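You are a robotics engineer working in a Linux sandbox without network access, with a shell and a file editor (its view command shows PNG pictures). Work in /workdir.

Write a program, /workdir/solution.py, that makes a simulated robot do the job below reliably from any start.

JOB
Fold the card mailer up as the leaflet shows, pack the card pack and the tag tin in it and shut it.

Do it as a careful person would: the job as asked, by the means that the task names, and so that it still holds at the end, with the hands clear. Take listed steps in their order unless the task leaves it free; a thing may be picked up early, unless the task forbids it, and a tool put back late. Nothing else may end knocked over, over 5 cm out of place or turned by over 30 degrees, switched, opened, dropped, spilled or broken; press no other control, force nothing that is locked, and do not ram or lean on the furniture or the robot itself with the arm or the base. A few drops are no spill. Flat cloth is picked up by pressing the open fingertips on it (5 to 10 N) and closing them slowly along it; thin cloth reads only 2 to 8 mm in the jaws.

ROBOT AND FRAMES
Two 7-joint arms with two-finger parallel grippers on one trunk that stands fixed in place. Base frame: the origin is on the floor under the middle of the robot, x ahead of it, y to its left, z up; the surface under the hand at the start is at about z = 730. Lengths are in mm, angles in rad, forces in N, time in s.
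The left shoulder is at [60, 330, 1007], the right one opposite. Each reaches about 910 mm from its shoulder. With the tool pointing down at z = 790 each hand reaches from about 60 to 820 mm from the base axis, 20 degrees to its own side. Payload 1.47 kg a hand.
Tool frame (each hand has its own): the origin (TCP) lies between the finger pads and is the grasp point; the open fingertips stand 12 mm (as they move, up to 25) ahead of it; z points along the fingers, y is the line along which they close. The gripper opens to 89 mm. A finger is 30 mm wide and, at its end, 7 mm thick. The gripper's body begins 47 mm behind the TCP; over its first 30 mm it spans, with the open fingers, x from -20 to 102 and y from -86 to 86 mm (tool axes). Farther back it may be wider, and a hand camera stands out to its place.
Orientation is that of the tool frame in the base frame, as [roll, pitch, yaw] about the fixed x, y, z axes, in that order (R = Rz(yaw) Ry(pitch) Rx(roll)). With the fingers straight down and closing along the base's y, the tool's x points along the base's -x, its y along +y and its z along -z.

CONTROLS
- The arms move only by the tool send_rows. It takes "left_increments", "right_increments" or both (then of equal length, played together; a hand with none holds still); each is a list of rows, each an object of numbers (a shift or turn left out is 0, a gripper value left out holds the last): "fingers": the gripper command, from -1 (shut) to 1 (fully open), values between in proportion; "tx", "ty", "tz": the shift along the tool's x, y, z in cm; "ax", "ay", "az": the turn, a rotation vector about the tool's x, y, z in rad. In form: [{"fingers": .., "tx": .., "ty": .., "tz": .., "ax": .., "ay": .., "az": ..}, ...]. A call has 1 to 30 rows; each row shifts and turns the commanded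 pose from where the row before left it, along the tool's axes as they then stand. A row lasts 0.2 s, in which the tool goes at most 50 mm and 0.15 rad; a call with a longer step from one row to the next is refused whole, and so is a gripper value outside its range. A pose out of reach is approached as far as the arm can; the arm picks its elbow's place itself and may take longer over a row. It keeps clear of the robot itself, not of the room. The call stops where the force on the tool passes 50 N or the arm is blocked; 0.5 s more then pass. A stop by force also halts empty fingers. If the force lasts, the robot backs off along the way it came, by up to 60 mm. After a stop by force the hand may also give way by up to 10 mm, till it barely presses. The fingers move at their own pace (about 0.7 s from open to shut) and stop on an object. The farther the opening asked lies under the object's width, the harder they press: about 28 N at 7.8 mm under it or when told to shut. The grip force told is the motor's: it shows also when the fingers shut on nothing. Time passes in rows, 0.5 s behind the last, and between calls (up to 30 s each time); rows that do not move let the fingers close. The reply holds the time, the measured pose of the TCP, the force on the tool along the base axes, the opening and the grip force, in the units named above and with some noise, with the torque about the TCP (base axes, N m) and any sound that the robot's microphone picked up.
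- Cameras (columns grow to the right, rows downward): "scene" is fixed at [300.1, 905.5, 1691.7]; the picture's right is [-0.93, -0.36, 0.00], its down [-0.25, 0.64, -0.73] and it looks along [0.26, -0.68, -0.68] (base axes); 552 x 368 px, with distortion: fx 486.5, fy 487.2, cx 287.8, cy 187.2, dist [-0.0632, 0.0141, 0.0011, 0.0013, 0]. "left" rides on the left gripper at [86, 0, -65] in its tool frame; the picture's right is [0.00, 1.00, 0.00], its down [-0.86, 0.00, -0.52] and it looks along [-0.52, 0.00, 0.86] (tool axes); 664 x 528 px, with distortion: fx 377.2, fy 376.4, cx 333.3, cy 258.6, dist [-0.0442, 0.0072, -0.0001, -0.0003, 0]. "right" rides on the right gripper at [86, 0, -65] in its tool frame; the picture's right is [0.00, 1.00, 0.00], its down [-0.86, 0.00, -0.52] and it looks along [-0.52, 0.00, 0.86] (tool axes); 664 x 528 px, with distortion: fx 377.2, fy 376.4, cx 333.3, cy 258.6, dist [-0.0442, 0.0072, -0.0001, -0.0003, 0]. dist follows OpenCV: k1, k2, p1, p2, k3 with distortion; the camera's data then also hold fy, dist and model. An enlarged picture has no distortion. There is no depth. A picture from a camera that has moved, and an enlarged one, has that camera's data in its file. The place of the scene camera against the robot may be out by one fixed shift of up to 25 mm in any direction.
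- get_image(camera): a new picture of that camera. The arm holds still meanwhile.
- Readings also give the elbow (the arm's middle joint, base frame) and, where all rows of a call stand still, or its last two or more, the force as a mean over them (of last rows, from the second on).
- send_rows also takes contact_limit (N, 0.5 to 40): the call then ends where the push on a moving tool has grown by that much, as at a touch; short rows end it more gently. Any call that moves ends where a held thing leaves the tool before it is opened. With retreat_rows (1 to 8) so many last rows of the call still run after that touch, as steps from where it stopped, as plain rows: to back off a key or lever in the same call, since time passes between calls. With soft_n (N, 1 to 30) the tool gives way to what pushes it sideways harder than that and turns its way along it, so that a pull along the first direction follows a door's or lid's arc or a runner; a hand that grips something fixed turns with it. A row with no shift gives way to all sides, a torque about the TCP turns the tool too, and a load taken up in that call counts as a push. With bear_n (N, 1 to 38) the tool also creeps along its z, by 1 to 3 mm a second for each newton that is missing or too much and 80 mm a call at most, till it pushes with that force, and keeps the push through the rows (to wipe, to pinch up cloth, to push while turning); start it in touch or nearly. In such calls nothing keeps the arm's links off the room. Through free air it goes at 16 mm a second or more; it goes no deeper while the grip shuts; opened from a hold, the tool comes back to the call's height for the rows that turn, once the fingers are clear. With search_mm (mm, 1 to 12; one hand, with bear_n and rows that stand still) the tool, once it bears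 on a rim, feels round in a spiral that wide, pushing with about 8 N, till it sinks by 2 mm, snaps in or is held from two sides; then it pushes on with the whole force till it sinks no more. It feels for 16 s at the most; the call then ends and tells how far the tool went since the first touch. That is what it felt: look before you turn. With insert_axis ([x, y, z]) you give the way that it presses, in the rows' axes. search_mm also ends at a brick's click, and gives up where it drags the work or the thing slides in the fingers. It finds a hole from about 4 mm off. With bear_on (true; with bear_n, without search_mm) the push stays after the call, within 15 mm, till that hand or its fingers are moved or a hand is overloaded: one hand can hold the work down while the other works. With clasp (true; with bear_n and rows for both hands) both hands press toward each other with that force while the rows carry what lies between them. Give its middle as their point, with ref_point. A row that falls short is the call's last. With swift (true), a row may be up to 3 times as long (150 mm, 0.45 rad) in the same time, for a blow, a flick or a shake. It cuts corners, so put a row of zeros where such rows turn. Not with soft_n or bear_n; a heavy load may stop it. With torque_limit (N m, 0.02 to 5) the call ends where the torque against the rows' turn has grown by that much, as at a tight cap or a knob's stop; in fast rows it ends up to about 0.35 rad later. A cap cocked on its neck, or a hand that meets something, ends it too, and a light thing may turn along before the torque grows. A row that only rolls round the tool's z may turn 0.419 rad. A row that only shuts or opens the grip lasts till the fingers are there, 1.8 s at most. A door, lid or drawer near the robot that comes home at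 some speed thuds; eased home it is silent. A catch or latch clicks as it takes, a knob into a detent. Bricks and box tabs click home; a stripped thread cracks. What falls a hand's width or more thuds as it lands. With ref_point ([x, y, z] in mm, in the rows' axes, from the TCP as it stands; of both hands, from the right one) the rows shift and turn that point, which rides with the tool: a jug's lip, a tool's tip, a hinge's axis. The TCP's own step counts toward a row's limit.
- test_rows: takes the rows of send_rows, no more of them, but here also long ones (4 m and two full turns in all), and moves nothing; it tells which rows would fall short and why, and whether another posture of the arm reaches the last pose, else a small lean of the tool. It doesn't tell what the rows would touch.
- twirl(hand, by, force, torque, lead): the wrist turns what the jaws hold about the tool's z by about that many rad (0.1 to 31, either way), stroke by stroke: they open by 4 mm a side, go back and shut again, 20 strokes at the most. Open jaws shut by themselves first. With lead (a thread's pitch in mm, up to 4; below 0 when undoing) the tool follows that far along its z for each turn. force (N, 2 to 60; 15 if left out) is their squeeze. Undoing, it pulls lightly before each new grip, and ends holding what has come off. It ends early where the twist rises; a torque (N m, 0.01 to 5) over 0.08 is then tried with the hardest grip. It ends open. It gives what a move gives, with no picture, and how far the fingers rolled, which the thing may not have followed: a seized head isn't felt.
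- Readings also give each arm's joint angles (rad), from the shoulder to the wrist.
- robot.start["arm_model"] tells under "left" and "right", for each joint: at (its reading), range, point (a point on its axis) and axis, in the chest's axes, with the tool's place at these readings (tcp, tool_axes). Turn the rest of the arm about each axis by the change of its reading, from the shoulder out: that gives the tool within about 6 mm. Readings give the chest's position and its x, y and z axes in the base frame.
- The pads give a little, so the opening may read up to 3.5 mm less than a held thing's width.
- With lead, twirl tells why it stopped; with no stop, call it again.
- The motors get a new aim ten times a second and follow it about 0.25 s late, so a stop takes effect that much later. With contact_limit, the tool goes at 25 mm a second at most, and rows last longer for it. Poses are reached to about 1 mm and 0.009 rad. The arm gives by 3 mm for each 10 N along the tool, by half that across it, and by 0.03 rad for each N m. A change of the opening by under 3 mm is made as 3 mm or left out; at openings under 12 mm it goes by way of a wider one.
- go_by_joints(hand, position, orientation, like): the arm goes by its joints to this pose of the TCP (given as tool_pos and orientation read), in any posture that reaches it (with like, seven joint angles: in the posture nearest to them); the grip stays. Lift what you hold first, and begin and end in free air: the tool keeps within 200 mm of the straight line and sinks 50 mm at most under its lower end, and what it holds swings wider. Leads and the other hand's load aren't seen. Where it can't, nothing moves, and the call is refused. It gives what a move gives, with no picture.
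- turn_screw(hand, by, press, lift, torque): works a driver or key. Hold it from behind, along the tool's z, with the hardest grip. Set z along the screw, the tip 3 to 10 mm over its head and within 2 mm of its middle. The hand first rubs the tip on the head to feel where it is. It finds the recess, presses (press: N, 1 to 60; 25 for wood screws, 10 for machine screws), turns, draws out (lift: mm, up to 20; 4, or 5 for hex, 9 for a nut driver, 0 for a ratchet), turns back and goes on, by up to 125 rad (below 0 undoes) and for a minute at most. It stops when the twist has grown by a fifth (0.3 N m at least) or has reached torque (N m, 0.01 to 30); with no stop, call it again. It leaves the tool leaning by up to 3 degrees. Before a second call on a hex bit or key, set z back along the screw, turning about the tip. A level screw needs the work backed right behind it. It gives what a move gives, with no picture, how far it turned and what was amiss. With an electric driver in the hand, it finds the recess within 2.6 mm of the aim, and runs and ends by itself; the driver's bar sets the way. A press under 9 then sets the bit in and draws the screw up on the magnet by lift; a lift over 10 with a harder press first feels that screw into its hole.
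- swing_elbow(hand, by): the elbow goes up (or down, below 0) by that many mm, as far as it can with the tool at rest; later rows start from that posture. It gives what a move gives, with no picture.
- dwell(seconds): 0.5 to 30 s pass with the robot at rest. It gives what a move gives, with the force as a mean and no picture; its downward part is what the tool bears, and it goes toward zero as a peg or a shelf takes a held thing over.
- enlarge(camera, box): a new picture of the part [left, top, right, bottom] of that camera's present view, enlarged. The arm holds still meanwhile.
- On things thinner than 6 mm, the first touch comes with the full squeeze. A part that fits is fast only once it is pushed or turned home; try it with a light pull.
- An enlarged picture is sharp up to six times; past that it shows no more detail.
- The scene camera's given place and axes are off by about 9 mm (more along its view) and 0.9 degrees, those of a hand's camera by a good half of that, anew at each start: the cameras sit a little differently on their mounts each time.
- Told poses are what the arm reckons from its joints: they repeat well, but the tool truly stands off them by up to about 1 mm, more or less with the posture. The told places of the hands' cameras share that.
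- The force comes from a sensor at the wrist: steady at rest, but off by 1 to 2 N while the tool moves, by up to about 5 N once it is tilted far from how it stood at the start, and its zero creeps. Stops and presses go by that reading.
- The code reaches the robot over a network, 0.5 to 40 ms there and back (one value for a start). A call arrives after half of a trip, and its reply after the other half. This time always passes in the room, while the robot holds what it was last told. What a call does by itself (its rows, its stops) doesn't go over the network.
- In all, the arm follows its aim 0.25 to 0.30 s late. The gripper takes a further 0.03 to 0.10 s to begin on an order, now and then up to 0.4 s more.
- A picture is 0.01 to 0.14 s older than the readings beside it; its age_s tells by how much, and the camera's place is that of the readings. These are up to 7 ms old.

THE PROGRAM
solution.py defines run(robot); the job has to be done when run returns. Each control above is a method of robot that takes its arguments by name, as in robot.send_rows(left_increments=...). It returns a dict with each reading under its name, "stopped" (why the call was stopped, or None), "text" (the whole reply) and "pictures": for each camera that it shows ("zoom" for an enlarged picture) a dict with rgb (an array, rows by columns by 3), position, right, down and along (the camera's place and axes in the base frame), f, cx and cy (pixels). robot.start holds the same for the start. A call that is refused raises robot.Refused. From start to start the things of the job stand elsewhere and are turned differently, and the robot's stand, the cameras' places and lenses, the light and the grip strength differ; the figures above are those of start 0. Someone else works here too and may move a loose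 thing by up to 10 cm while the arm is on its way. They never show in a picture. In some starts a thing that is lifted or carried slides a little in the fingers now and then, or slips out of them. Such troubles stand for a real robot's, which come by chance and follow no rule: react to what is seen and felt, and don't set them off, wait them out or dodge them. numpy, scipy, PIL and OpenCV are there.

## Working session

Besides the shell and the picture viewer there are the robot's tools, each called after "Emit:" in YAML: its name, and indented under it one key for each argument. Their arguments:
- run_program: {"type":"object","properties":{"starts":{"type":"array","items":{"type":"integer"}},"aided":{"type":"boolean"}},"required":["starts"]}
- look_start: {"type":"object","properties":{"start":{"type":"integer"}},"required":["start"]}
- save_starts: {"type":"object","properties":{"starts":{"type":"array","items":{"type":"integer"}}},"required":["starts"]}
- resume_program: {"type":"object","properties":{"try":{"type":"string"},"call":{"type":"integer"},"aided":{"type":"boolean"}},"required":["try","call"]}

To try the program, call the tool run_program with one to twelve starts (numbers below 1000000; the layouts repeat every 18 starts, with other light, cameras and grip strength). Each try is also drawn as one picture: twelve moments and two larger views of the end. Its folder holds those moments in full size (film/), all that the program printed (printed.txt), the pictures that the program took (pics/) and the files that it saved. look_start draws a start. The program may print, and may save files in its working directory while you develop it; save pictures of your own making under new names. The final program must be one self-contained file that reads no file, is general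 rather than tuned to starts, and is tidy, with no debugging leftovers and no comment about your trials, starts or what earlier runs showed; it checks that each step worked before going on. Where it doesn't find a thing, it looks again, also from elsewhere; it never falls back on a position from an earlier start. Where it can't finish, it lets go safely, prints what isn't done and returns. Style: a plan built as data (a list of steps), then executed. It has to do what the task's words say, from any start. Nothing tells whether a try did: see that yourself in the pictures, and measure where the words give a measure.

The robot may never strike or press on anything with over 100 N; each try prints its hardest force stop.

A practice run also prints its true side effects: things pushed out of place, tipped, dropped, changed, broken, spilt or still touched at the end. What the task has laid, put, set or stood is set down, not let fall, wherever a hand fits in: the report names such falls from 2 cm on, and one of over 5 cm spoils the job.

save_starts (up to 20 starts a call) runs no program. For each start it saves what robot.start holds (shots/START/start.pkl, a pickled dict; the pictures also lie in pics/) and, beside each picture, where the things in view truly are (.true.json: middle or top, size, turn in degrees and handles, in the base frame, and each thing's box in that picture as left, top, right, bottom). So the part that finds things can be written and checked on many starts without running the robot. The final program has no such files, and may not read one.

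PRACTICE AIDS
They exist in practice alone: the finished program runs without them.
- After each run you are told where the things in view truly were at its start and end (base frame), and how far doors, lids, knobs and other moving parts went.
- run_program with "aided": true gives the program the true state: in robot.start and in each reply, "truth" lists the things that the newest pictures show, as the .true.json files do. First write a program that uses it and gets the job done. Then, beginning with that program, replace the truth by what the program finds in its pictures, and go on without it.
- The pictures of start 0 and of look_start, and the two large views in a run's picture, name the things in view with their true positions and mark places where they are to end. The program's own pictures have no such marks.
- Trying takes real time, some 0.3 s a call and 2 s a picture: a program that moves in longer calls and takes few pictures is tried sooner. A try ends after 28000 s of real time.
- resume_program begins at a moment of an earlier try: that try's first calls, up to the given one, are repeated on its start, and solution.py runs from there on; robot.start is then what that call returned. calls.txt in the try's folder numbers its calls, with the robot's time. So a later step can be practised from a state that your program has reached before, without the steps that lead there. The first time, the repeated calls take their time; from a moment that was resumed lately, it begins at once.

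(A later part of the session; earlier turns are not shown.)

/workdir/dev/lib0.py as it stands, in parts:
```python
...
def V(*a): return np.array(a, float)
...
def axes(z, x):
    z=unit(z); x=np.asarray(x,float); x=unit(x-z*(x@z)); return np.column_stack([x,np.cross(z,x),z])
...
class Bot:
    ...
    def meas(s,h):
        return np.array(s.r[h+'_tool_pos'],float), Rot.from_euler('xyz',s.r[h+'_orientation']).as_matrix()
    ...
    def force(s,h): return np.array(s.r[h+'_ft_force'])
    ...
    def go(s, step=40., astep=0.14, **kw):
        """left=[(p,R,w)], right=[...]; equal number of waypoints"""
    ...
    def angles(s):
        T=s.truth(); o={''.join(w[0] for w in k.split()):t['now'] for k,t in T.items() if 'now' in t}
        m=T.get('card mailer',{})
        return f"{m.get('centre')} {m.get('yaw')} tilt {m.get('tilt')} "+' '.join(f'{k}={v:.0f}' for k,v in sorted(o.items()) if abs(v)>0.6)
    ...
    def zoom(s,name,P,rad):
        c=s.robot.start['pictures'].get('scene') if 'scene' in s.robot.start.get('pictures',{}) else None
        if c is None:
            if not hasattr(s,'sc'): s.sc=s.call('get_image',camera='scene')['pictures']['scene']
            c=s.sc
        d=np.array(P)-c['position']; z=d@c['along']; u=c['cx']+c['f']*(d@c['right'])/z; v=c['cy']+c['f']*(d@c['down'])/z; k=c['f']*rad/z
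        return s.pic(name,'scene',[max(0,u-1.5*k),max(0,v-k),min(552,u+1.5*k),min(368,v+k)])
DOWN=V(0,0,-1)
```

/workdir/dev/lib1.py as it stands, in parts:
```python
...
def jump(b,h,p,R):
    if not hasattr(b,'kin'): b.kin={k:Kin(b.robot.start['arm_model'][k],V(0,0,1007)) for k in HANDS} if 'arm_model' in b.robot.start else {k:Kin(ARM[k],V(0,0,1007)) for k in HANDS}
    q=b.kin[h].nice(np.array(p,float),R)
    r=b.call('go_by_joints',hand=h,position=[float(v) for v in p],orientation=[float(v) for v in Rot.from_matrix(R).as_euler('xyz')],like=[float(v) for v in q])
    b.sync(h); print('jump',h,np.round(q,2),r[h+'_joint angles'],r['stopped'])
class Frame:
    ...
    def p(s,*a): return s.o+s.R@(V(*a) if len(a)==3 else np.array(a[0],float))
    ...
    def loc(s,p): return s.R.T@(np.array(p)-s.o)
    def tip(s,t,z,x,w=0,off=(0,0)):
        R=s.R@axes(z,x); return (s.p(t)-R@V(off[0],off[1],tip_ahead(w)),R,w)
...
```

Emit:
resume_program:
  try: "011_start3"
  call: 39
  aided: true

```text
start 3: the program ran to its end; ended at 125 s after 17 calls; force stops 0; side effects: mailer is still touched; mailer back is still touched; picture: runs/014_start3/film.png
truly, at the start (base frame, mm): card mailer middle [460.0, 53.0, 731.0], turned -94.0 degrees; card pack middle [536.0, 424.0, 739.0], turned -73.0 degrees; card mailer inside top [464.0, 53.0, 733.0], turned -94.0 degrees; tag tin middle [560.0, -211.0, 739.0], turned -87.0 degrees; card mailer left front ear middle [378.0, 187.0, 731.0], turned to -0.0 degrees (shut 90.0, open 0.0); card mailer left wall top middle [473.0, 222.0, 731.0], turned to 0.0 degrees (shut 90.0, open 0.0); card mailer left outer wall middle [470.0, 187.0, 731.0], turned to 0.0 degrees (shut 90.0, open 0.0); card mailer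 left inner wall middle [475.0, 256.0, 731.0], turned to 0.0 degrees (shut 90.0, open 0.0); card mailer right wall top middle [447.0, -117.0, 731.0], turned to 0.0 degrees (shut 90.0, open 0.0); card mailer right outer wall middle [449.0, -82.0, 731.0], turned to 0.0 degrees (shut 90.0, open 0.0); card mailer right back ear middle [541.0, -81.0, 731.0], turned to 0.0 degrees (shut 90.0, open 0.0); card mailer right inner wall middle [444.0, -151.0, 731.0], turned to 0.0 degrees (shut 90.0, open 0.0); card mailer right front ear middle [359.0, -67.0, 731.0], turned to -0.0 degrees (shut 90.0, open 0.0); card mailer left back ear middle [561.0, 173.0, 731.0], turned to 0.0 degrees (shut 90.0, open 0.0); card mailer front wall middle [367.0, 60.0, 731.0], turned to 0.0 degrees (shut 90.0, open 0.0); card mailer right lid wing middle [636.0, -76.0, 731.0], turned to 0.0 degrees (shut 90.0, open 0.0)
truly, at the end (base frame, mm): card mailer middle [472.0, 44.0, 731.0], turned -90.0 degrees; card pack middle [536.0, 424.0, 739.0], turned -73.0 degrees; card mailer inside top [476.0, 44.0, 733.0], turned -90.0 degrees; tag tin middle [560.0, -211.0, 739.0], turned -87.0 degrees; card mailer left back ear middle [564.0, 172.0, 732.0], turned to 0.4 degrees (shut 90.0, open 0.0); card mailer right front ear middle [395.0, -78.0, 762.0], turned to -37.4 degrees (shut 90.0, open 0.0); card mailer left outer wall middle [472.0, 179.0, 731.0], turned to 0.0 degrees (shut 90.0, open 0.0); card mailer back wall middle [565.0, 45.0, 731.0], turned to -0.0 degrees (shut 90.0, open 0.0); card mailer front wall middle [411.0, 44.0, 763.0], turned to 90.5 degrees (shut 90.0, open 0.0); card mailer left wall top middle [472.0, 214.0, 732.0], turned to 0.0 degrees (shut 90.0, open 0.0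); card mailer left front ear middle [394.0, 166.0, 762.0], turned to -37.4 degrees (shut 90.0, open 0.0); card mailer left lid wing middle [657.0, 160.0, 732.0], turned to 0.3 degrees (shut 90.0, open 0.0); card mailer left inner wall middle [472.0, 249.0, 732.0], turned to 0.0 degrees (shut 90.0, open 0.0); card mailer lid middle [657.0, 45.0, 731.0], turned to 0.0 degrees (shut 90.0, open 0.0); card mailer right outer wall middle [472.0, -91.0, 732.0], turned to 0.2 degrees (shut 90.0, open 0.0); card mailer right wall top middle [473.0, -126.0, 732.0], turned to 0.0 degrees (shut 90.0, open 0.0)
truly, parts that move: card mailer left front ear turns from 90 (shut) to 0 (open) degrees: -0 at the start, -74 to -0 on the way, -37.4 at the end; card mailer left wall top turns from 90 (shut) to 0 (open) degrees: 0 at the start, 0 to 0 on the way, 0 at the end; card mailer left outer wall turns from 90 (shut) to 0 (open) degrees: 0 at the start, 0 to 0 on the way, 0 at the end; card mailer left inner wall turns from 90 (shut) to 0 (open) degrees: 0 at the start, 0 to 0 on the way, 0 at the end; card mailer right wall top turns from 90 (shut) to 0 (open) degrees: 0 at the start, 0 to 0 on the way, 0 at the end; card mailer right outer wall turns from 90 (shut) to 0 (open) degrees: 0 at the start, 0 to 0.2 on the way, 0.2 at the end; card mailer right back ear turns from 90 (shut) to 0 (open) degrees: 0 at the start, 0 to 0.6 on the way, 0.6 at the end; card mailer right inner wall turns from 90 (shut) to 0 (open) degrees: 0 at the start, 0 to 0 on the way, 0 at the end
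jump left [ 0.29  0.14 -0.03  2.12  0.61  0.88  1.36] [0.272, 0.147, -0.01, 2.119, 0.611, 0.885, 1.368] None
hold [-3.6 16.7] [57. 22.] [459.0, 46.0, 731.0] -94.0 tilt 0 fw=22
jump right [ 0.99 -0.4   0.17  2.68 -0.65  0.67  0.1 ] [0.984, -0.401, 0.175, 2.681, -0.649, 0.675, 0.11] None
under [-0.5  0.7] [-141.   26.] [459.0, 46.0, 731.0] -94.0 tilt 0 fw=22
140 [ 6.5 16.1] [-24.  70.] [471.0, 44.0, 731.0] -90.0 tilt 0 fw=123
160 [-6.1 10.5] [-24.  48.] [472.0, 44.0, 731.0] -90.0 tilt 0 fw=139 lfe=-8 rfe=-8
170 [-9.5 21.8] [-21.  44.] [472.0, 44.0, 731.0] -90.0 tilt 0 fw=146 lfe=-23 rfe=-23
176 [-9.6 26.7] [-20.  42.] [472.0, 44.0, 731.0] -90.0 tilt 0 fw=150 lfe=-37 rfe=-37
181 [-6.  24.5] [-17.  38.] [472.0, 44.0, 731.0] -90.0 tilt 0 fw=160 lfe=-73 rfe=-73
  rel [-0.3  0.6] [-109.   58.] [472.0, 44.0, 731.0] -90.0 tilt 0 fw=88 lfe=-35 rfe=-35
  dwell [-0.4  0.5] [-109.   58.] [472.0, 44.0, 731.0] -90.0 tilt 0 fw=88 lfe=-35 rfe=-35
180 [-6.4 23. ] [-17.  38.] [472.0, 44.0, 731.0] -90.0 tilt 0 fw=160 lfe=-74 rfe=-74
  rel [-0.5  0.8] [-109.   58.] [472.0, 44.0, 731.0] -90.0 tilt 0 fw=90 lfe=-37 rfe=-37
```

```bash
cd /workdir; MUJOCO_GL=osmesa python3 -c "
import mujoco
m=mujoco.MjModel.from_xml_string('<mujoco><worldbody><geom size=\"1\"/></worldbody></mujoco>'); r=mujoco.Renderer(m); print('ok')" 2>&1 | tail -1;  MUJOCO_GL=egl python3 -c "
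import mujoco
m=mujoco.MjModel.from_xml_string('<mujoco><worldbody><geom size=\"1\"/></worldbody></mujoco>'); r=mujoco.Renderer(m); print('ok')" 2>&1 | tail -1; which gcc cc g++
```

```text
AttributeError: 'NoneType' object has no attribute 'glGetError'
AttributeError: 'NoneType' object has no attribute 'eglQueryString'which: no gcc in (/usr/local/sbin:/usr/local/bin:/usr/sbin:/usr/bin:/sbin:/bin)
which: no cc in (/usr/local/sbin:/usr/local/bin:/usr/sbin:/usr/bin:/sbin:/bin)
which: no g++ in (/usr/local/sbin:/usr/local/bin:/usr/sbin:/usr/bin:/sbin:/bin)
```

```bash
cd /workdir; tail -1 runs/014_start3/calls.txt; cat > dev/e9.py <<'EOF'
def run(robot):
    b=Bot(robot); F=Frame((472,44),-90)
    def st(tag,h='right'):
        print(tag,np.round(F.R.T@b.force(h),1),np.round(F.loc(b.meas(h)[0])),b.angles())
    def E(e,s=42,h=16,back=0):
        c,n=np.cos(np.radians(e)),np.sin(np.radians(e)); d=V(c,n,0); nn=V(-n,c,0)
        e2=np.radians(max(e,10)); d2=V(np.cos(e2),np.sin(e2),0); n2=V(-d2[1],d2[0],0)
        z=n2*np.sin(0.35)+DOWN*np.cos(0.35)
        R=axes(z,d2); sy=np.sign(R[:,1]@n2)
        return F.tip(V(100,-61.5,h)+s*d-(1.4+back)*nn,z,d2,0,(0,7*sy))
    b.go(right=(b.cmd['right'][0]+V(0,0,120),None))
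    P=E(-37,h=150,back=25); jump(b,'right',P[0],P[1])
    b.go(right=E(-37,back=25))
    def arc(a0,a1): return [E(x) for x in np.linspace(a0,a1,int(abs(a1-a0)/8)+2)]
    b.go(right=arc(-60,0)); st('0')
    b.go(right=arc(0,90)); st('90')
    b.go(right=arc(90,10)); st('  rel')
    b.go(right=arc(10,150)); st('150')
    b.go(right=arc(150,40)); st('  rel')
    b.go(right=arc(40,168)); st('168')
    b.zoom('z1',F.p(60,-40,40),90)
    b.go(right=arc(168,50)); st('  rel')
    b.go(right=arc(50,185)); st('185')
    b.go(right=arc(185,60)); st('  rel')
EOF
cat dev/lib0.py dev/arm.py dev/lib1.py dev/e9.py > solution.py
```

```text
56 124.7 s send_rows
```

```bash
cd /workdir; ls; ls dev runs; cat dev/lib0.py dev/lib1.py; cat dev/e9.py
```

```text
dev
pics
runs
shots
solution.py
start0
dev:
arm.py
e1.py
e2.py
e3.py
e4.py
e5.py
e6.py
e7.py
e8.py
e9.py
lib0.py
lib1.py
vis.py

runs:
002_start1
003_start3
004_start3
005_start3
006_start3
007_start3
008_start3
009_start3
010_start3
011_start3
012_start3
013_start3
014_start3
import numpy as np, cv2, pickle
from scipy.spatial.transform import Rotation as Rot

def V(*a): return np.array(a, float)
def unit(v): v=np.asarray(v,float); return v/np.linalg.norm(v)
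def axes(z, x):
    z=unit(z); x=np.asarray(x,float); x=unit(x-z*(x@z)); return np.column_stack([x,np.cross(z,x),z])
def rot(axis,deg): return Rot.from_rotvec(unit(axis)*np.radians(deg)).as_matrix()
def tip_ahead(w):
    s=(w/2-9)/55; return 55*np.sqrt(1-s*s)-29.9
def gcmd(w): return float(np.clip(w/44.45-1,-1,1))
HANDS=('left','right')
class Bot:
    def __init__(s, robot):
        s.robot=robot; s.r=robot.start; s.cmd={}; s.n=0; s.log=[]
        s.w={h:s.r[h+'_opening'] for h in HANDS}
        for h in HANDS: s.sync(h)
    def meas(s,h):
        return np.array(s.r[h+'_tool_pos'],float), Rot.from_euler('xyz',s.r[h+'_orientation']).as_matrix()
    def sync(s,h): s.cmd[h]=s.meas(h)
    def force(s,h): return np.array(s.r[h+'_ft_force'])
    def call(s,name,**kw):
        r=getattr(s.robot,name)(**kw); s.n+=1
        if 'left_tool_pos' in r: s.r=r
        s.last=r
        return r
    def rows(s,h,way,step,astep):
        p,R=s.cmd[h]; out=[]
        return out
    def go(s, step=40., astep=0.14, **kw):
        """left=[(p,R,w)], right=[...]; equal number of waypoints"""
        ways={h:kw.pop(h) for h in HANDS if h in kw}
        ways={h:(w if isinstance(w,list) else [w]) for h,w in ways.items()}
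        cur={h:s.cmd[h] for h in ways}; seq={h:[] for h in ways}
        for k in range(max(len(w) for w in ways.values())):
            n=1; tg={}
            for h,w in ways.items():
                t=w[min(k,len(w)-1)]; p=cur[h][0] if t[0] is None else np.array(t[0],float); R=cur[h][1] if t[1] is None else t[1]
                rv=Rot.from_matrix(cur[h][1].T@R).as_rotvec()
                tg[h]=(p,R,rv,t[2] if len(t)>2 else None)
                n=max(n,int(np.ceil(np.linalg.norm(p-cur[h][0])/step-1e-6)),int(np.ceil(np.linalg.norm(rv)/astep-1e-6)))
            for h,(p,R,rv,w) in tg.items():
                p0,R0=cur[h]
                for i in range(1,n+1):
                    seq[h].append((p0+(p-p0)*i/n, R0@Rot.from_rotvec(rv*i/n).as_matrix(), w))
                cur[h]=(p,R)
        N=len(next(iter(seq.values())))
        a=-30
        while a+30<N:
            a+=30
            args={}
            for h in ways:
                p0,R0=s.cmd[h]; rows=[]
                for p,R,w in seq[h][a:a+30]:
                    t=R0.T@(p-p0)/10; rv=Rot.from_matrix(R0.T@R).as_rotvec()
                    row=dict(tx=t[0],ty=t[1],tz=t[2],ax=rv[0],ay=rv[1],az=rv[2])
                    row={k:float(v) for k,v in row.items()}
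                    if w is not None: row['fingers']=gcmd(w); s.w[h]=w
                    rows.append(row); p0,R0=p,R
                args[h+'_increments']=rows; s.cmd[h]=(p0,R0)
            r=s.call('send_rows',**args,**kw)
            extra=[l for l in r['text'].split('\n') if ':' not in l[:22] and 'joints allow' not in l and 'still pressing' not in l and l.strip()]
            if extra and not r['stopped']: print('NOTE',extra)
            for h in ways:
                if h+' hand out of reach' in r['text']: s.sync(h)
            if r['stopped'] and 'held thing left' in r['stopped']:
                k=int(r['stopped'].split('row ')[1].split()[0]); print('(left tool)')
                for h in HANDS: s.sync(h)
                import copy
                kw2={h:[(p,R,w) for p,R,w in seq[h][a+k-1:]] for h in ways}
                return s.go(step=step,astep=astep,**kw2,**kw)
            if r['stopped']:
                ('as much as was asked' in r['stopped']) or print('STOP',r['stopped'][:160])
                for h in ways: s.sync(h)
                return r
        return r
    def show(s,tag='',hs=HANDS):
        o=f"[{s.n} t={s.r['clock']:.1f}] {tag}"
        for h in hs:
            p,R=s.meas(h)
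            o+=f" | {h[0]} p={np.round(p,1)} e={np.round(p-s.cmd[h][0],1)} a={np.linalg.norm(Rot.from_matrix(R.T@s.cmd[h][1]).as_rotvec()):.3f} F={s.force(h)} w={s.r[h+'_opening']}"
        print(o)
    def truth(s):
        return {t['name'].replace('card mailer ',''):t for t in s.last.get('truth',[])} if hasattr(s,'last') else {t['name'].replace('card mailer ',''):t for t in s.r.get('truth',[])}
    def angles(s):
        T=s.truth(); o={''.join(w[0] for w in k.split()):t['now'] for k,t in T.items() if 'now' in t}
        m=T.get('card mailer',{})
        return f"{m.get('centre')} {m.get('yaw')} tilt {m.get('tilt')} "+' '.join(f'{k}={v:.0f}' for k,v in sorted(o.items()) if abs(v)>0.6)
    def pic(s,name,cam,box=None):
        r=s.call('enlarge',camera=cam,box=[int(v) for v in box]) if box is not None else s.call('get_image',camera=cam)
        p=r['pictures']['zoom' if box is not None else cam]
        cv2.imwrite(name+'.png',p['rgb'][:,:,::-1])
        pickle.dump(({k:v for k,v in p.items() if k!='rgb'},{k:v for k,v in s.r.items() if k not in('pictures','text','arm_model')}),open(name+'.pkl','wb'))
        return p
    def zoom(s,name,P,rad):
        c=s.robot.start['pictures'].get('scene') if 'scene' in s.robot.start.get('pictures',{}) else None
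        if c is None:
            if not hasattr(s,'sc'): s.sc=s.call('get_image',camera='scene')['pictures']['scene']
            c=s.sc
        d=np.array(P)-c['position']; z=d@c['along']; u=c['cx']+c['f']*(d@c['right'])/z; v=c['cy']+c['f']*(d@c['down'])/z; k=c['f']*rad/z
        return s.pic(name,'scene',[max(0,u-1.5*k),max(0,v-k),min(552,u+1.5*k),min(368,v+k)])
DOWN=V(0,0,-1)
class Kin:
    def __init__(s,m,chest):
        s.at=np.array(m['at']); s.rng=np.array(m['range']); s.pt=np.array(m['point'])+chest; s.ax=np.array([unit(a) for a in m['axis']])
        s.tcp=np.array(m['tcp'])+chest; s.R=Rot.from_matrix(np.array(m['tool_axes']).T).as_matrix()
    def fk(s,q):
        R=np.eye(3); t=np.zeros(3); P=[]; A=[]
        Rs=Rot.from_rotvec(s.ax*(q-s.at)[:,None]).as_matrix()
        for i in range(7):
            P.append(R@s.pt[i]+t); A.append(R@s.ax[i])
            t=t+R@(s.pt[i]-Rs[i]@s.pt[i]); R=R@Rs[i]
        return R@s.tcp+t, R@s.R, np.array(P), np.array(A)
    def ik(s,p,R,q,n=60):
        q=np.array(q,float)
        for _ in range(n):
            p0,R0,P,A=s.fk(q)
            e=np.r_[(p-p0)/300,Rot.from_matrix(R@R0.T).as_rotvec()]
            if np.linalg.norm(e)<2e-4: break
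            J=np.vstack([np.cross(A,p0-P).T/300,A.T])
            d=J.T@np.linalg.solve(J@J.T+1e-3*np.eye(6),e)
            q=q+d*min(1,0.3/np.abs(d).max())
        q=(q+np.pi)%(2*np.pi)-np.pi
        return q,np.linalg.norm(e)
    def nice(s,p,R):
        best=None
        for j1 in (-0.5,0,0.5,1.0):
            for j7 in (-2,0,2):
                q,e=s.ik(p,R,[j1,0,0,1.8,0,1.3,j7])
                if e>1e-3: continue
                m=np.minimum(q-s.rng[:,0],s.rng[:,1]-q).min()
                c=q[2]**2+0.3*q[4]**2+20*max(0,0.35-m)
                if best is None or c<best[0]: best=(c,q)
        return None if best is None else best[1]
def jump(b,h,p,R):
    if not hasattr(b,'kin'): b.kin={k:Kin(b.robot.start['arm_model'][k],V(0,0,1007)) for k in HANDS} if 'arm_model' in b.robot.start else {k:Kin(ARM[k],V(0,0,1007)) for k in HANDS}
    q=b.kin[h].nice(np.array(p,float),R)
    r=b.call('go_by_joints',hand=h,position=[float(v) for v in p],orientation=[float(v) for v in Rot.from_matrix(R).as_euler('xyz')],like=[float(v) for v in q])
    b.sync(h); print('jump',h,np.round(q,2),r[h+'_joint angles'],r['stopped'])
class Frame:
    def __init__(s,o,yaw): s.o=V(o[0],o[1],730); s.R=rot((0,0,1),yaw)
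    def p(s,*a): return s.o+s.R@(V(*a) if len(a)==3 else np.array(a[0],float))
    def d(s,*a): return s.R@(V(*a) if len(a)==3 else np.array(a[0],float))
    def loc(s,p): return s.R.T@(np.array(p)-s.o)
    def tip(s,t,z,x,w=0,off=(0,0)):
        R=s.R@axes(z,x); return (s.p(t)-R@V(off[0],off[1],tip_ahead(w)),R,w)
def true_frame(b):
    T=b.truth(); m=T['card mailer']; c=np.array(m['centre'][:2]); yaw=m['yaw']
    return Frame(c,yaw)
def run(robot):
    b=Bot(robot); F=Frame((472,44),-90)
    def st(tag,h='right'):
        print(tag,np.round(F.R.T@b.force(h),1),np.round(F.loc(b.meas(h)[0])),b.angles())
    def E(e,s=42,h=16,back=0):
        c,n=np.cos(np.radians(e)),np.sin(np.radians(e)); d=V(c,n,0); nn=V(-n,c,0)
        e2=np.radians(max(e,10)); d2=V(np.cos(e2),np.sin(e2),0); n2=V(-d2[1],d2[0],0)
        z=n2*np.sin(0.35)+DOWN*np.cos(0.35)
        R=axes(z,d2); sy=np.sign(R[:,1]@n2)
        return F.tip(V(100,-61.5,h)+s*d-(1.4+back)*nn,z,d2,0,(0,7*sy))
    b.go(right=(b.cmd['right'][0]+V(0,0,120),None))
    P=E(-37,h=150,back=25); jump(b,'right',P[0],P[1])
    b.go(right=E(-37,back=25))
    def arc(a0,a1): return [E(x) for x in np.linspace(a0,a1,int(abs(a1-a0)/8)+2)]
    b.go(right=arc(-60,0)); st('0')
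    b.go(right=arc(0,90)); st('90')
    b.go(right=arc(90,10)); st('  rel')
    b.go(right=arc(10,150)); st('150')
    b.go(right=arc(150,40)); st('  rel')
    b.go(right=arc(40,168)); st('168')
    b.zoom('z1',F.p(60,-40,40),90)
    b.go(right=arc(168,50)); st('  rel')
    b.go(right=arc(50,185)); st('185')
    b.go(right=arc(185,60)); st('  rel')
```

View /workdir/start0/pics/000_scene.png

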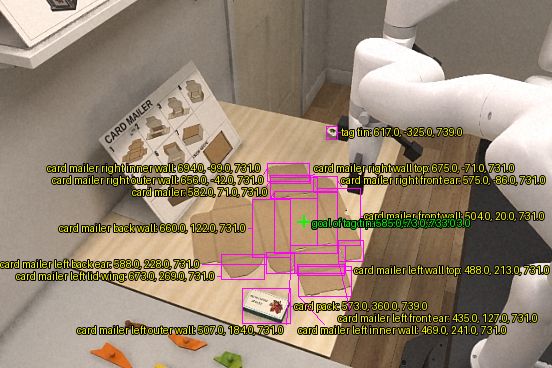

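Emit:
resume_program:
  try: "014_start3"
  call: 56
  aided: true

```text
start 3: the program ran to its end; ended at 166 s after 14 calls; force stops 0; side effects: mailer is still touched; mailer back is still touched; picture: runs/015_start3/film.png
truly, at the start (base frame, mm): card mailer middle [460.0, 53.0, 731.0], turned -94.0 degrees; card pack middle [536.0, 424.0, 739.0], turned -73.0 degrees; card mailer inside top [464.0, 53.0, 733.0], turned -94.0 degrees; tag tin middle [560.0, -211.0, 739.0], turned -87.0 degrees; card mailer left front ear middle [378.0, 187.0, 731.0], turned to -0.0 degrees (shut 90.0, open 0.0); card mailer left wall top middle [473.0, 222.0, 731.0], turned to 0.0 degrees (shut 90.0, open 0.0); card mailer left outer wall middle [470.0, 187.0, 731.0], turned to 0.0 degrees (shut 90.0, open 0.0); card mailer left inner wall middle [475.0, 256.0, 731.0], turned to 0.0 degrees (shut 90.0, open 0.0); card mailer right wall top middle [447.0, -117.0, 731.0], turned to 0.0 degrees (shut 90.0, open 0.0); card mailer right outer wall middle [449.0, -82.0, 731.0], turned to 0.0 degrees (shut 90.0, open 0.0); card mailer right back ear middle [541.0, -81.0, 731.0], turned to 0.0 degrees (shut 90.0, open 0.0); card mailer right inner wall middle [444.0, -151.0, 731.0], turned to 0.0 degrees (shut 90.0, open 0.0); card mailer right front ear middle [359.0, -67.0, 731.0], turned to -0.0 degrees (shut 90.0, open 0.0); card mailer left back ear middle [561.0, 173.0, 731.0], turned to 0.0 degrees (shut 90.0, open 0.0); card mailer front wall middle [367.0, 60.0, 731.0], turned to 0.0 degrees (shut 90.0, open 0.0); card mailer right lid wing middle [636.0, -76.0, 731.0], turned to 0.0 degrees (shut 90.0, open 0.0)
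truly, at the end (base frame, mm): card mailer middle [468.0, 45.0, 731.0], turned -91.0 degrees; card pack middle [536.0, 424.0, 739.0], turned -73.0 degrees; card mailer inside top [472.0, 45.0, 733.0], turned -91.0 degrees; tag tin middle [560.0, -211.0, 739.0], turned -87.0 degrees; card mailer right front ear middle [427.0, -52.0, 766.0], turned to 94.6 degrees (shut 90.0, open 0.0); card mailer right outer wall middle [465.0, -90.0, 732.0], turned to 0.1 degrees (shut 90.0, open 0.0); card mailer right wall top middle [464.0, -125.0, 732.0], turned to -0.0 degrees (shut 90.0, open 0.0); card mailer left back ear middle [563.0, 170.0, 732.0], turned to 0.4 degrees (shut 90.0, open 0.0); card mailer right inner wall middle [463.0, -159.0, 732.0], turned to -0.0 degrees (shut 90.0, open 0.0); card mailer left outer wall middle [471.0, 180.0, 732.0], turned to 0.0 degrees (shut 90.0, open 0.0); card mailer back wall middle [561.0, 43.0, 731.0], turned to -0.0 degrees (shut 90.0, open 0.0); card mailer left wall top middle [472.0, 215.0, 732.0], turned to 0.0 degrees (shut 90.0, open 0.0); card mailer right back ear middle [557.0, -84.0, 732.0], turned to 0.6 degrees (shut 90.0, open 0.0); card mailer left lid wing middle [656.0, 156.0, 732.0], turned to 0.3 degrees (shut 90.0, open 0.0); card mailer front wall middle [402.0, 47.0, 762.0], turned to 80.9 degrees (shut 90.0, open 0.0); card mailer left inner wall middle [473.0, 249.0, 732.0], turned to 0.0 degrees (shut 90.0, open 0.0)
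truly, parts that move: card mailer left front ear turns from 90 (shut) to 0 (open) degrees: -0 at the start, -74 to -0 on the way, -34.4 at the end; card mailer left wall top turns from 90 (shut) to 0 (open) degrees: 0 at the start, 0 to 0 on the way, 0 at the end; card mailer left outer wall turns from 90 (shut) to 0 (open) degrees: 0 at the start, 0 to 0.1 on the way, 0 at the end; card mailer left inner wall turns from 90 (shut) to 0 (open) degrees: 0 at the start, 0 to 0 on the way, 0 at the end; card mailer right wall top turns from 90 (shut) to 0 (open) degrees: 0 at the start, 0 to 0 on the way, -0 at the end; card mailer right outer wall turns from 90 (shut) to 0 (open) degrees: 0 at the start, 0 to 0.2 on the way, 0.1 at the end; card mailer right back ear turns from 90 (shut) to 0 (open) degrees: 0 at the start, 0 to 0.6 on the way, 0.6 at the end; card mailer right inner wall turns from 90 (shut) to 0 (open) degrees: 0 at the start, 0 to 0 on the way, -0 at the end
jump right [ 0.77 -0.36  0.01  2.71 -0.38  0.54  2.48] [0.717, -0.367, 0.066, 2.709, -0.354, 0.532, 2.468] None
0 [ 0.2 -0.8  0.3] [144. -78.  36.] [472.0, 44.0, 731.0] -90.0 tilt 0 fw=90 lfe=-37 rfe=3
90 [ 1.1 -0.3  0.2] [117. -20.  36.] [472.0, 44.0, 731.0] -90.0 tilt 0 fw=90 lfe=-37 rfe=93
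  rel [-0.1 -0.6  0.2] [145. -71.  37.] [472.0, 44.0, 731.0] -90.0 tilt 0 fw=88 lfe=-37 rfe=46
150 [1.2 0.3 0.3] [ 72. -28.  38.] [472.0, 44.0, 731.0] -90.0 tilt 0 fw=82 rfe=152
  rel [ 0.2 -0.3  0.5] [142. -48.  37.] [472.0, 44.0, 731.0] -90.0 tilt 0 fw=82 lfe=-37 rfe=78
168 [0.7 0.8 0.1] [ 61. -37.  38.] [472.0, 44.0, 731.0] -90.0 tilt 0 fw=81 lfe=-37 rfe=169
  rel [ 0.2 -0.2  0.3] [140. -39.  37.] [472.0, 44.0, 731.0] -90.0 tilt 0 fw=82 lfe=-37 rfe=88
185 [0.7 5.4 1.7] [ 56. -45.  40.] [468.0, 45.0, 732.0] -91.0 tilt 0 fw=80 lfe=-34 rfe=172
  rel [ 0.3 -0.3  0.3] [135. -33.  38.] [468.0, 45.0, 731.0] -91.0 tilt 0 fw=81 lfe=-34 rfe=95
```

```bash
cd /workdir; ls pics runs/*/ | head -150; cat shots/3/pics/*scene.true.json | head -c 5000
```

```text
pics:

runs/002_start1/:
blank.png
calls.txt
film
film.png
grip.png
l.png
leaf.png
leaf1.png
leaf2.png
leaf3.png
leaf4.png
pics
printed.txt
solution.py

runs/003_start3/:
calls.txt
film
film.png
gx0.pkl
gx0.png
gx89.pkl
gx89.png
gy0.pkl
gy0.png
gy89.pkl
gy89.png
pics
printed.txt
solution.py
top0.pkl
top0.png
top1.pkl
top1.png
top2.pkl
top2.png
top3.pkl
top3.png
top4.pkl
top4.png

runs/004_start3/:
calls.txt
film
film.png
pics
printed.txt
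solution.py
z1.pkl
z1.png
z2.pkl
z2.png

runs/005_start3/:
calls.txt
film
film.png
pics
printed.txt
solution.py
z1.pkl
z1.png
z2.pkl
z2.png

runs/006_start3/:
calls.txt
film
film.png
pics
printed.txt
solution.py

runs/007_start3/:
calls.txt
film
film.png
pics
printed.txt
solution.py
z1.pkl
z1.png

runs/008_start3/:
calls.txt
film
film.png
pics
printed.txt
solution.py
z1.pkl
z1.png

runs/009_start3/:
calls.txt
film
film.png
pics
printed.txt
solution.py
z1.pkl
z1.png

runs/010_start3/:
calls.txt
film
film.png
pics
printed.txt
solution.py
z1.pkl
z1.png

runs/011_start3/:
calls.txt
film
film.png
pics
printed.txt
solution.py
z1.pkl
z1.png

runs/012_start3/:
calls.txt
film
film.png
printed.txt
solution.py

runs/013_start3/:
calls.txt
film
film.png
pics
printed.txt
solution.py
z1.pkl
z1.png

runs/014_start3/:
calls.txt
film
film.png
pics
printed.txt
solution.py
{"time_s": 0.0, "things": [{"name": "card mailer", "centre": [460.0, 53.0, 731.0], "size": [206.0, 123.0, 3.0], "yaw": -94.0, "tilt": 0, "foot_top_z": [730.0, 733.0], "box": [241, 184, 314, 264]}, {"name": "card pack", "centre": [536.0, 424.0, 739.0], "size": [96.0, 54.0, 18.0], "yaw": -73.0, "tilt": 0, "foot_top_z": [730.0, 748.0], "box": [258, 104, 290, 131]}, {"name": "card mailer inside", "top": [464.0, 53.0, 733.0], "size": [162.0, 96.0], "yaw": -94.0}, {"name": "tag tin", "centre": [560.0, -211.0, 739.0], "size": [52.0, 52.0, 18.0], "yaw": -87.0, "tilt": 0, "foot_top_z": [730.0, 748.0], "box": [350, 304, 383, 337]}, {"name": "card mailer left front ear", "centre": [378.0, 187.0, 731.0], "handles": [[384.0, 208.0, 731.0]], "moves": "turns", "axis": [1.0, -0.08, 0.0], "pivot": [374.0, 160.0, 731.0], "now": -0.0, "shut_open": [90.0, 0.0], "box": [214, 174, 240, 193]}, {"name": "card mailer left wall top", "centre": [473.0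, 222.0, 731.0], "moves": "turns", "axis": [1.0, -0.08, 0.0], "pivot": [472.0, 219.0, 731.0], "now": 0.0, "shut_open": [90.0, 0.0], "box": [240, 164, 290, 171]}, {"name": "card mailer left outer wall", "centre": [470.0, 187.0, 731.0], "moves": "turns", "axis": [1.0, -0.08, 0.0], "pivot": [468.0, 156.0, 731.0], "now": 0.0, "shut_open": [90.0, 0.0], "box": [240, 166, 296, 190]}, {"name": "card mailer left inner wall", "centre": [475.0, 256.0, 731.0], "handles": [[477.0, 280.0, 731.0]], "moves": "turns", "axis": [1.0, -0.08, 0.0], "pivot": [473.0, 225.0, 731.0], "now": 0.0, "shut_open": [90.0, 0.0], "box": [240, 149, 290, 170]}, {"name": "card mailer right wall top", "centre": [447.0, -117.0, 731.0], "moves": "turns", "axis": [-1.0, 0.08, 0.0], "pivot": [447.0, -113.0, 731.0], "now": 0.0, "shut_open": [90.0, 0.0], "box": [254, 283, 319, 295]}, {"name": "card mailer right outer wall", "centre": [449.0, -82.0, 731.0], "moves": "turns", "axis": [-1.0, 0.08, 0.0], "pivot": [452.0, -50.0, 731.0], "now": 0.0, "shut_open": [90.0, 0.0], "box": [248, 255, 321, 292]}, {"name": "card mailer right back ear", "centre": [541.0, -81.0, 731.0], "handles": [[536.0, -103.0, 731.0]], "moves": "turns", "axis": [-1.0, 0.08, 0.0], "pivot": [546.0, -54.0, 731.0], "now": 0.0, "shut_open": [90.0, 0.0], "box": [315, 250, 347, 279]}, {"name": "card mailer right inner wall", "centre": [444.0, -151.0, 731.0], "handles": [[442.0, -174.0, 731.0]], "moves": "turns", "axis": [-1.0, 0.08, 0.0], "pivot": [447.0, -120.0, 731.0], "now": 0.0, "shut_open": [90.0, 0.0], "box": [255, 285, 326, 326]}, {"name": "card mailer right front ear", "centre": [359.0, -67.0, 731.0], "handles": [[361.0, -89.0, 731.0]], "moves": "turns", "axis": [-1.0, 0.08, 0.0], "pivot": [359.0, -40.0, 731.0], "now": -0.0, "shut_open": [90.0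, 0.0], "box": [217, 262, 250, 292]}, {"name": "card mailer left back ear", "centre": [561.0, 173.0, 731.0], "handles": [[559.0, 195.0, 731.0]], "moves": "turns", "axis": [1.0, -0.08, 0.0], "pivot": [561.0, 145.0, 731.0], "now": 0.0, "shut_open": [90.0, 0.0], "box": [294, 167, 322, 185]}, {"name": "card mailer front wall", "centre": [367.0, 60.0, 731.0], "moves": "turns", "axis": [0.08, 1.0, 0.0], "pivot": [398.0, 58.0, 731.0], "now": 0.0, "shut_open": [90.0, 0.0], "box": [213, 191, 249, 267]}, {"name": "card mailer right lid wing", "centre": [636.0, -76.0, 731.0], "handles": [[647.0, -100.0, 731.0]], "moves": "turns", "axis": [-1.0, 0.08, 0.0], "pivot": [635.0, -53.0, 731.0], "now": 0.0, "shut_open": [90.0, 0.0], "box": [346, 240, 400, 266]}]}
```

View /workdir/runs/015_start3/film.png

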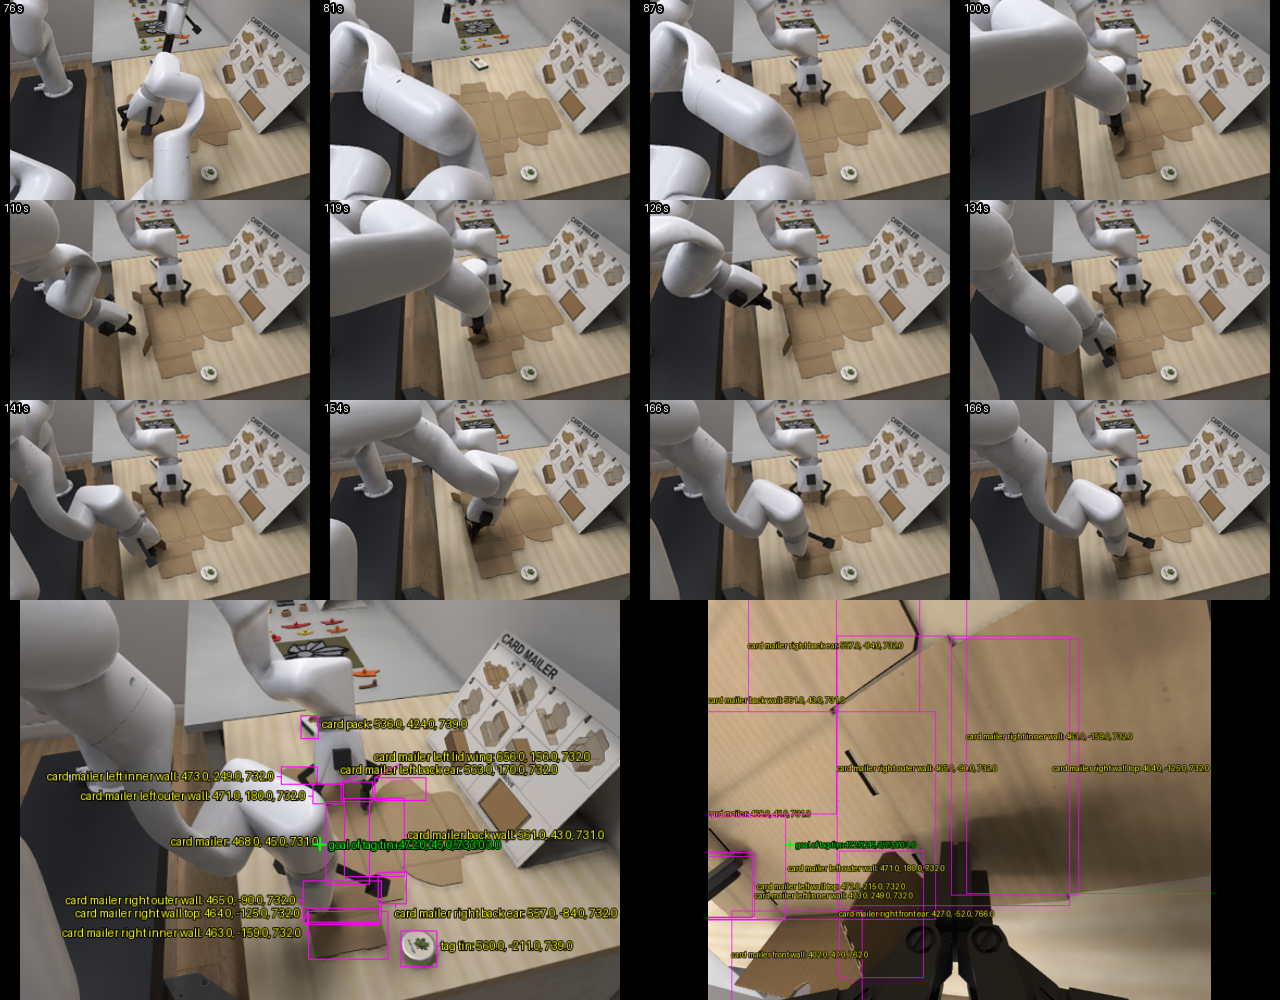

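View /workdir/runs/002_start1/leaf.png

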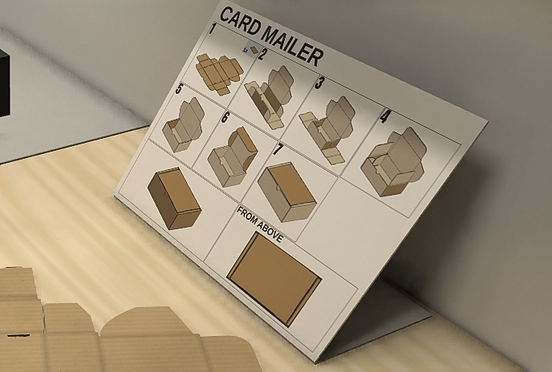

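View /workdir/runs/003_start3/top0.png

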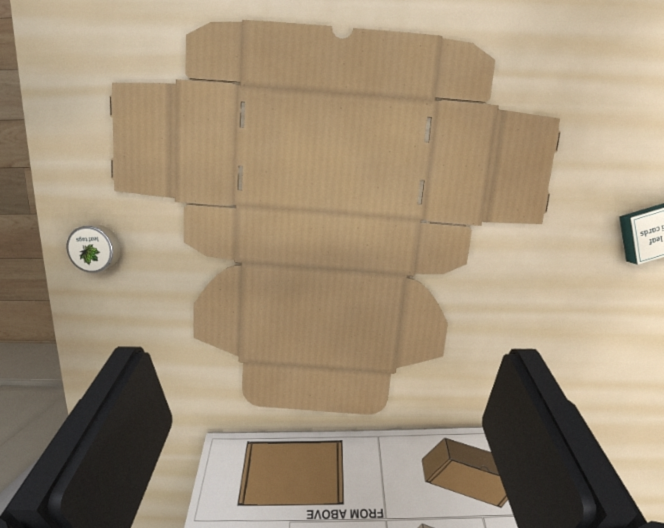

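```bash
cd /workdir; cat dev/vis.py; cat dev/arm.py | head -c 600; python3 - <<'E'
import cv2,numpy as np,pickle,sys
sys.path.insert(0,'dev')
from scipy.spatial.transform import Rotation as Rot
ims=[]
for n in ['gx0','gy0','gx89','gy89']:
    c,r=pickle.load(open(f'runs/003_start3/{n}.pkl','rb'))
    print(n,c, r['left_tool_pos'],r['left_orientation'],r['right_tool_pos'],r['right_orientation'])
    ims.append(cv2.imread(f'runs/003_start3/{n}.png'))
print([i.shape for i in ims])
cv2.imwrite('/tmp/a.png',np.vstack([np.hstack(ims[:2]),np.hstack(ims[2:])]))
E
```

```text
import numpy as np, cv2, pickle, json
def project(c,P):
    P=np.asarray(P,float); d=P-np.asarray(c['position']); z=d@np.asarray(c['along']); x=d@np.asarray(c['right'])/z; y=d@np.asarray(c['down'])/z
    if 'dist' in c:
        k1,k2,p1,p2,k3=c['dist']; r=x*x+y*y; g=1+r*(k1+r*(k2+r*k3))
        x,y=x*g+2*p1*x*y+p2*(r+2*x*x), y*g+p1*(r+2*y*y)+2*p2*x*y
    return np.stack([c['cx']+c['f']*x, c['cy']+c.get('fy',c['f'])*y],-1)
def ortho(c,im,o,yaw,xr,yr,res,z):
    xs=np.arange(xr[0],xr[1],res); ys=np.arange(yr[1],yr[0],-res); X,Y=np.meshgrid(xs,ys); a=np.radians(yaw)
    P=np.stack([o[0]+X*np.cos(a)-Y*np.sin(a),o[1]+X*np.sin(a)+Y*np.cos(a),0*X+z],-1)
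    uv=project(c,P).astype(np.float32)
    return cv2.remap(im,uv[...,0],uv[...,1],cv2.INTER_CUBIC)
ARM={'left': {'at': [1.22086, -0.57805, -0.73025, 2.2314, -0.37943, 1.37776, -2.48552], 'range': [[-3.05433, 3.05433], [-2.02458, 2.05949], [-3.05433, 3.05433], [-0.05236, 3.15905], [-3.05433, 3.05433], [-1.65806, 3.10669], [-3.05433, 3.05433]], 'point': [[60.0, 330.0, 0.0], [60.0, 330.0, 0.0], [5.1, 480.4, 245.4], [49.2, 461.6, 266.8], [344.5, 271.5, 271.4], [344.5, 271.5, 271.4], [404.6, 225.2, 174.4]], 'axis': [[0.0, 0.0, -1.0], [0.9394, 0.3428, 0.0], [0.1873, -0.5132, -0.8376], [0.5083, 0.7803, -0.3645], [-0.7787, 0.5972, 0.1926], [0.6084, 0.7936, -0.001], [0.0013, 0.0003, 1.0]], 'slides':gx0 {'position': array([ 358.7, -528.3, 1380.4]), 'right': array([ 0.975 , -0.2222,  0.    ]), 'down': array([-0.1501, -0.6588, -0.7372]), 'along': array([ 0.1638,  0.7188, -0.6757]), 'f': 1546.9, 'cx': 271.7, 'cy': 183.2, 'age_s': 0.068} [359.8, 498.4, 1049.5] [-3.138, 0.003, 3.14] [459.9, -97.0, 930.8] [-3.124, -0.792, -1.829]
gy0 {'position': array([ 358.7, -528.3, 1380.4]), 'right': array([ 0.975 , -0.2222,  0.    ]), 'down': array([-0.1501, -0.6588, -0.7372]), 'along': array([ 0.1638,  0.7188, -0.6757]), 'f': 1546.9, 'cx': 271.7, 'cy': 183.2, 'age_s': 0.11} [359.8, 498.4, 1049.5] [-3.138, 0.003, 3.14] [459.7, -97.1, 931.3] [-2.348, 0.002, 2.906]
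gx89 {'position': array([ 358.7, -528.3, 1380.4]), 'right': array([ 0.975 , -0.2222,  0.    ]), 'down': array([-0.1501, -0.6588, -0.7372]), 'along': array([ 0.1638,  0.7188, -0.6757]), 'f': 1546.9, 'cx': 271.7, 'cy': 183.2, 'age_s': 0.053} [359.8, 498.4, 1049.5] [-3.138, 0.003, 3.138] [459.8, -97.0, 930.7] [-3.124, -0.792, -1.829]
gy89 {'position': array([ 358.7, -528.3, 1380.4]), 'right': array([ 0.975 , -0.2222,  0.    ]), 'down': array([-0.1501, -0.6588, -0.7372]), 'along': array([ 0.1638,  0.7188, -0.6757]), 'f': 1546.9, 'cx': 271.7, 'cy': 183.2, 'age_s': 0.095} [359.8, 498.3, 1049.5] [-3.138, 0.003, 3.138] [459.7, -97.1, 931.8] [-2.348, 0.002, 2.906]
[(372, 552, 3), (372, 552, 3), (372, 552, 3), (372, 552, 3)]
```

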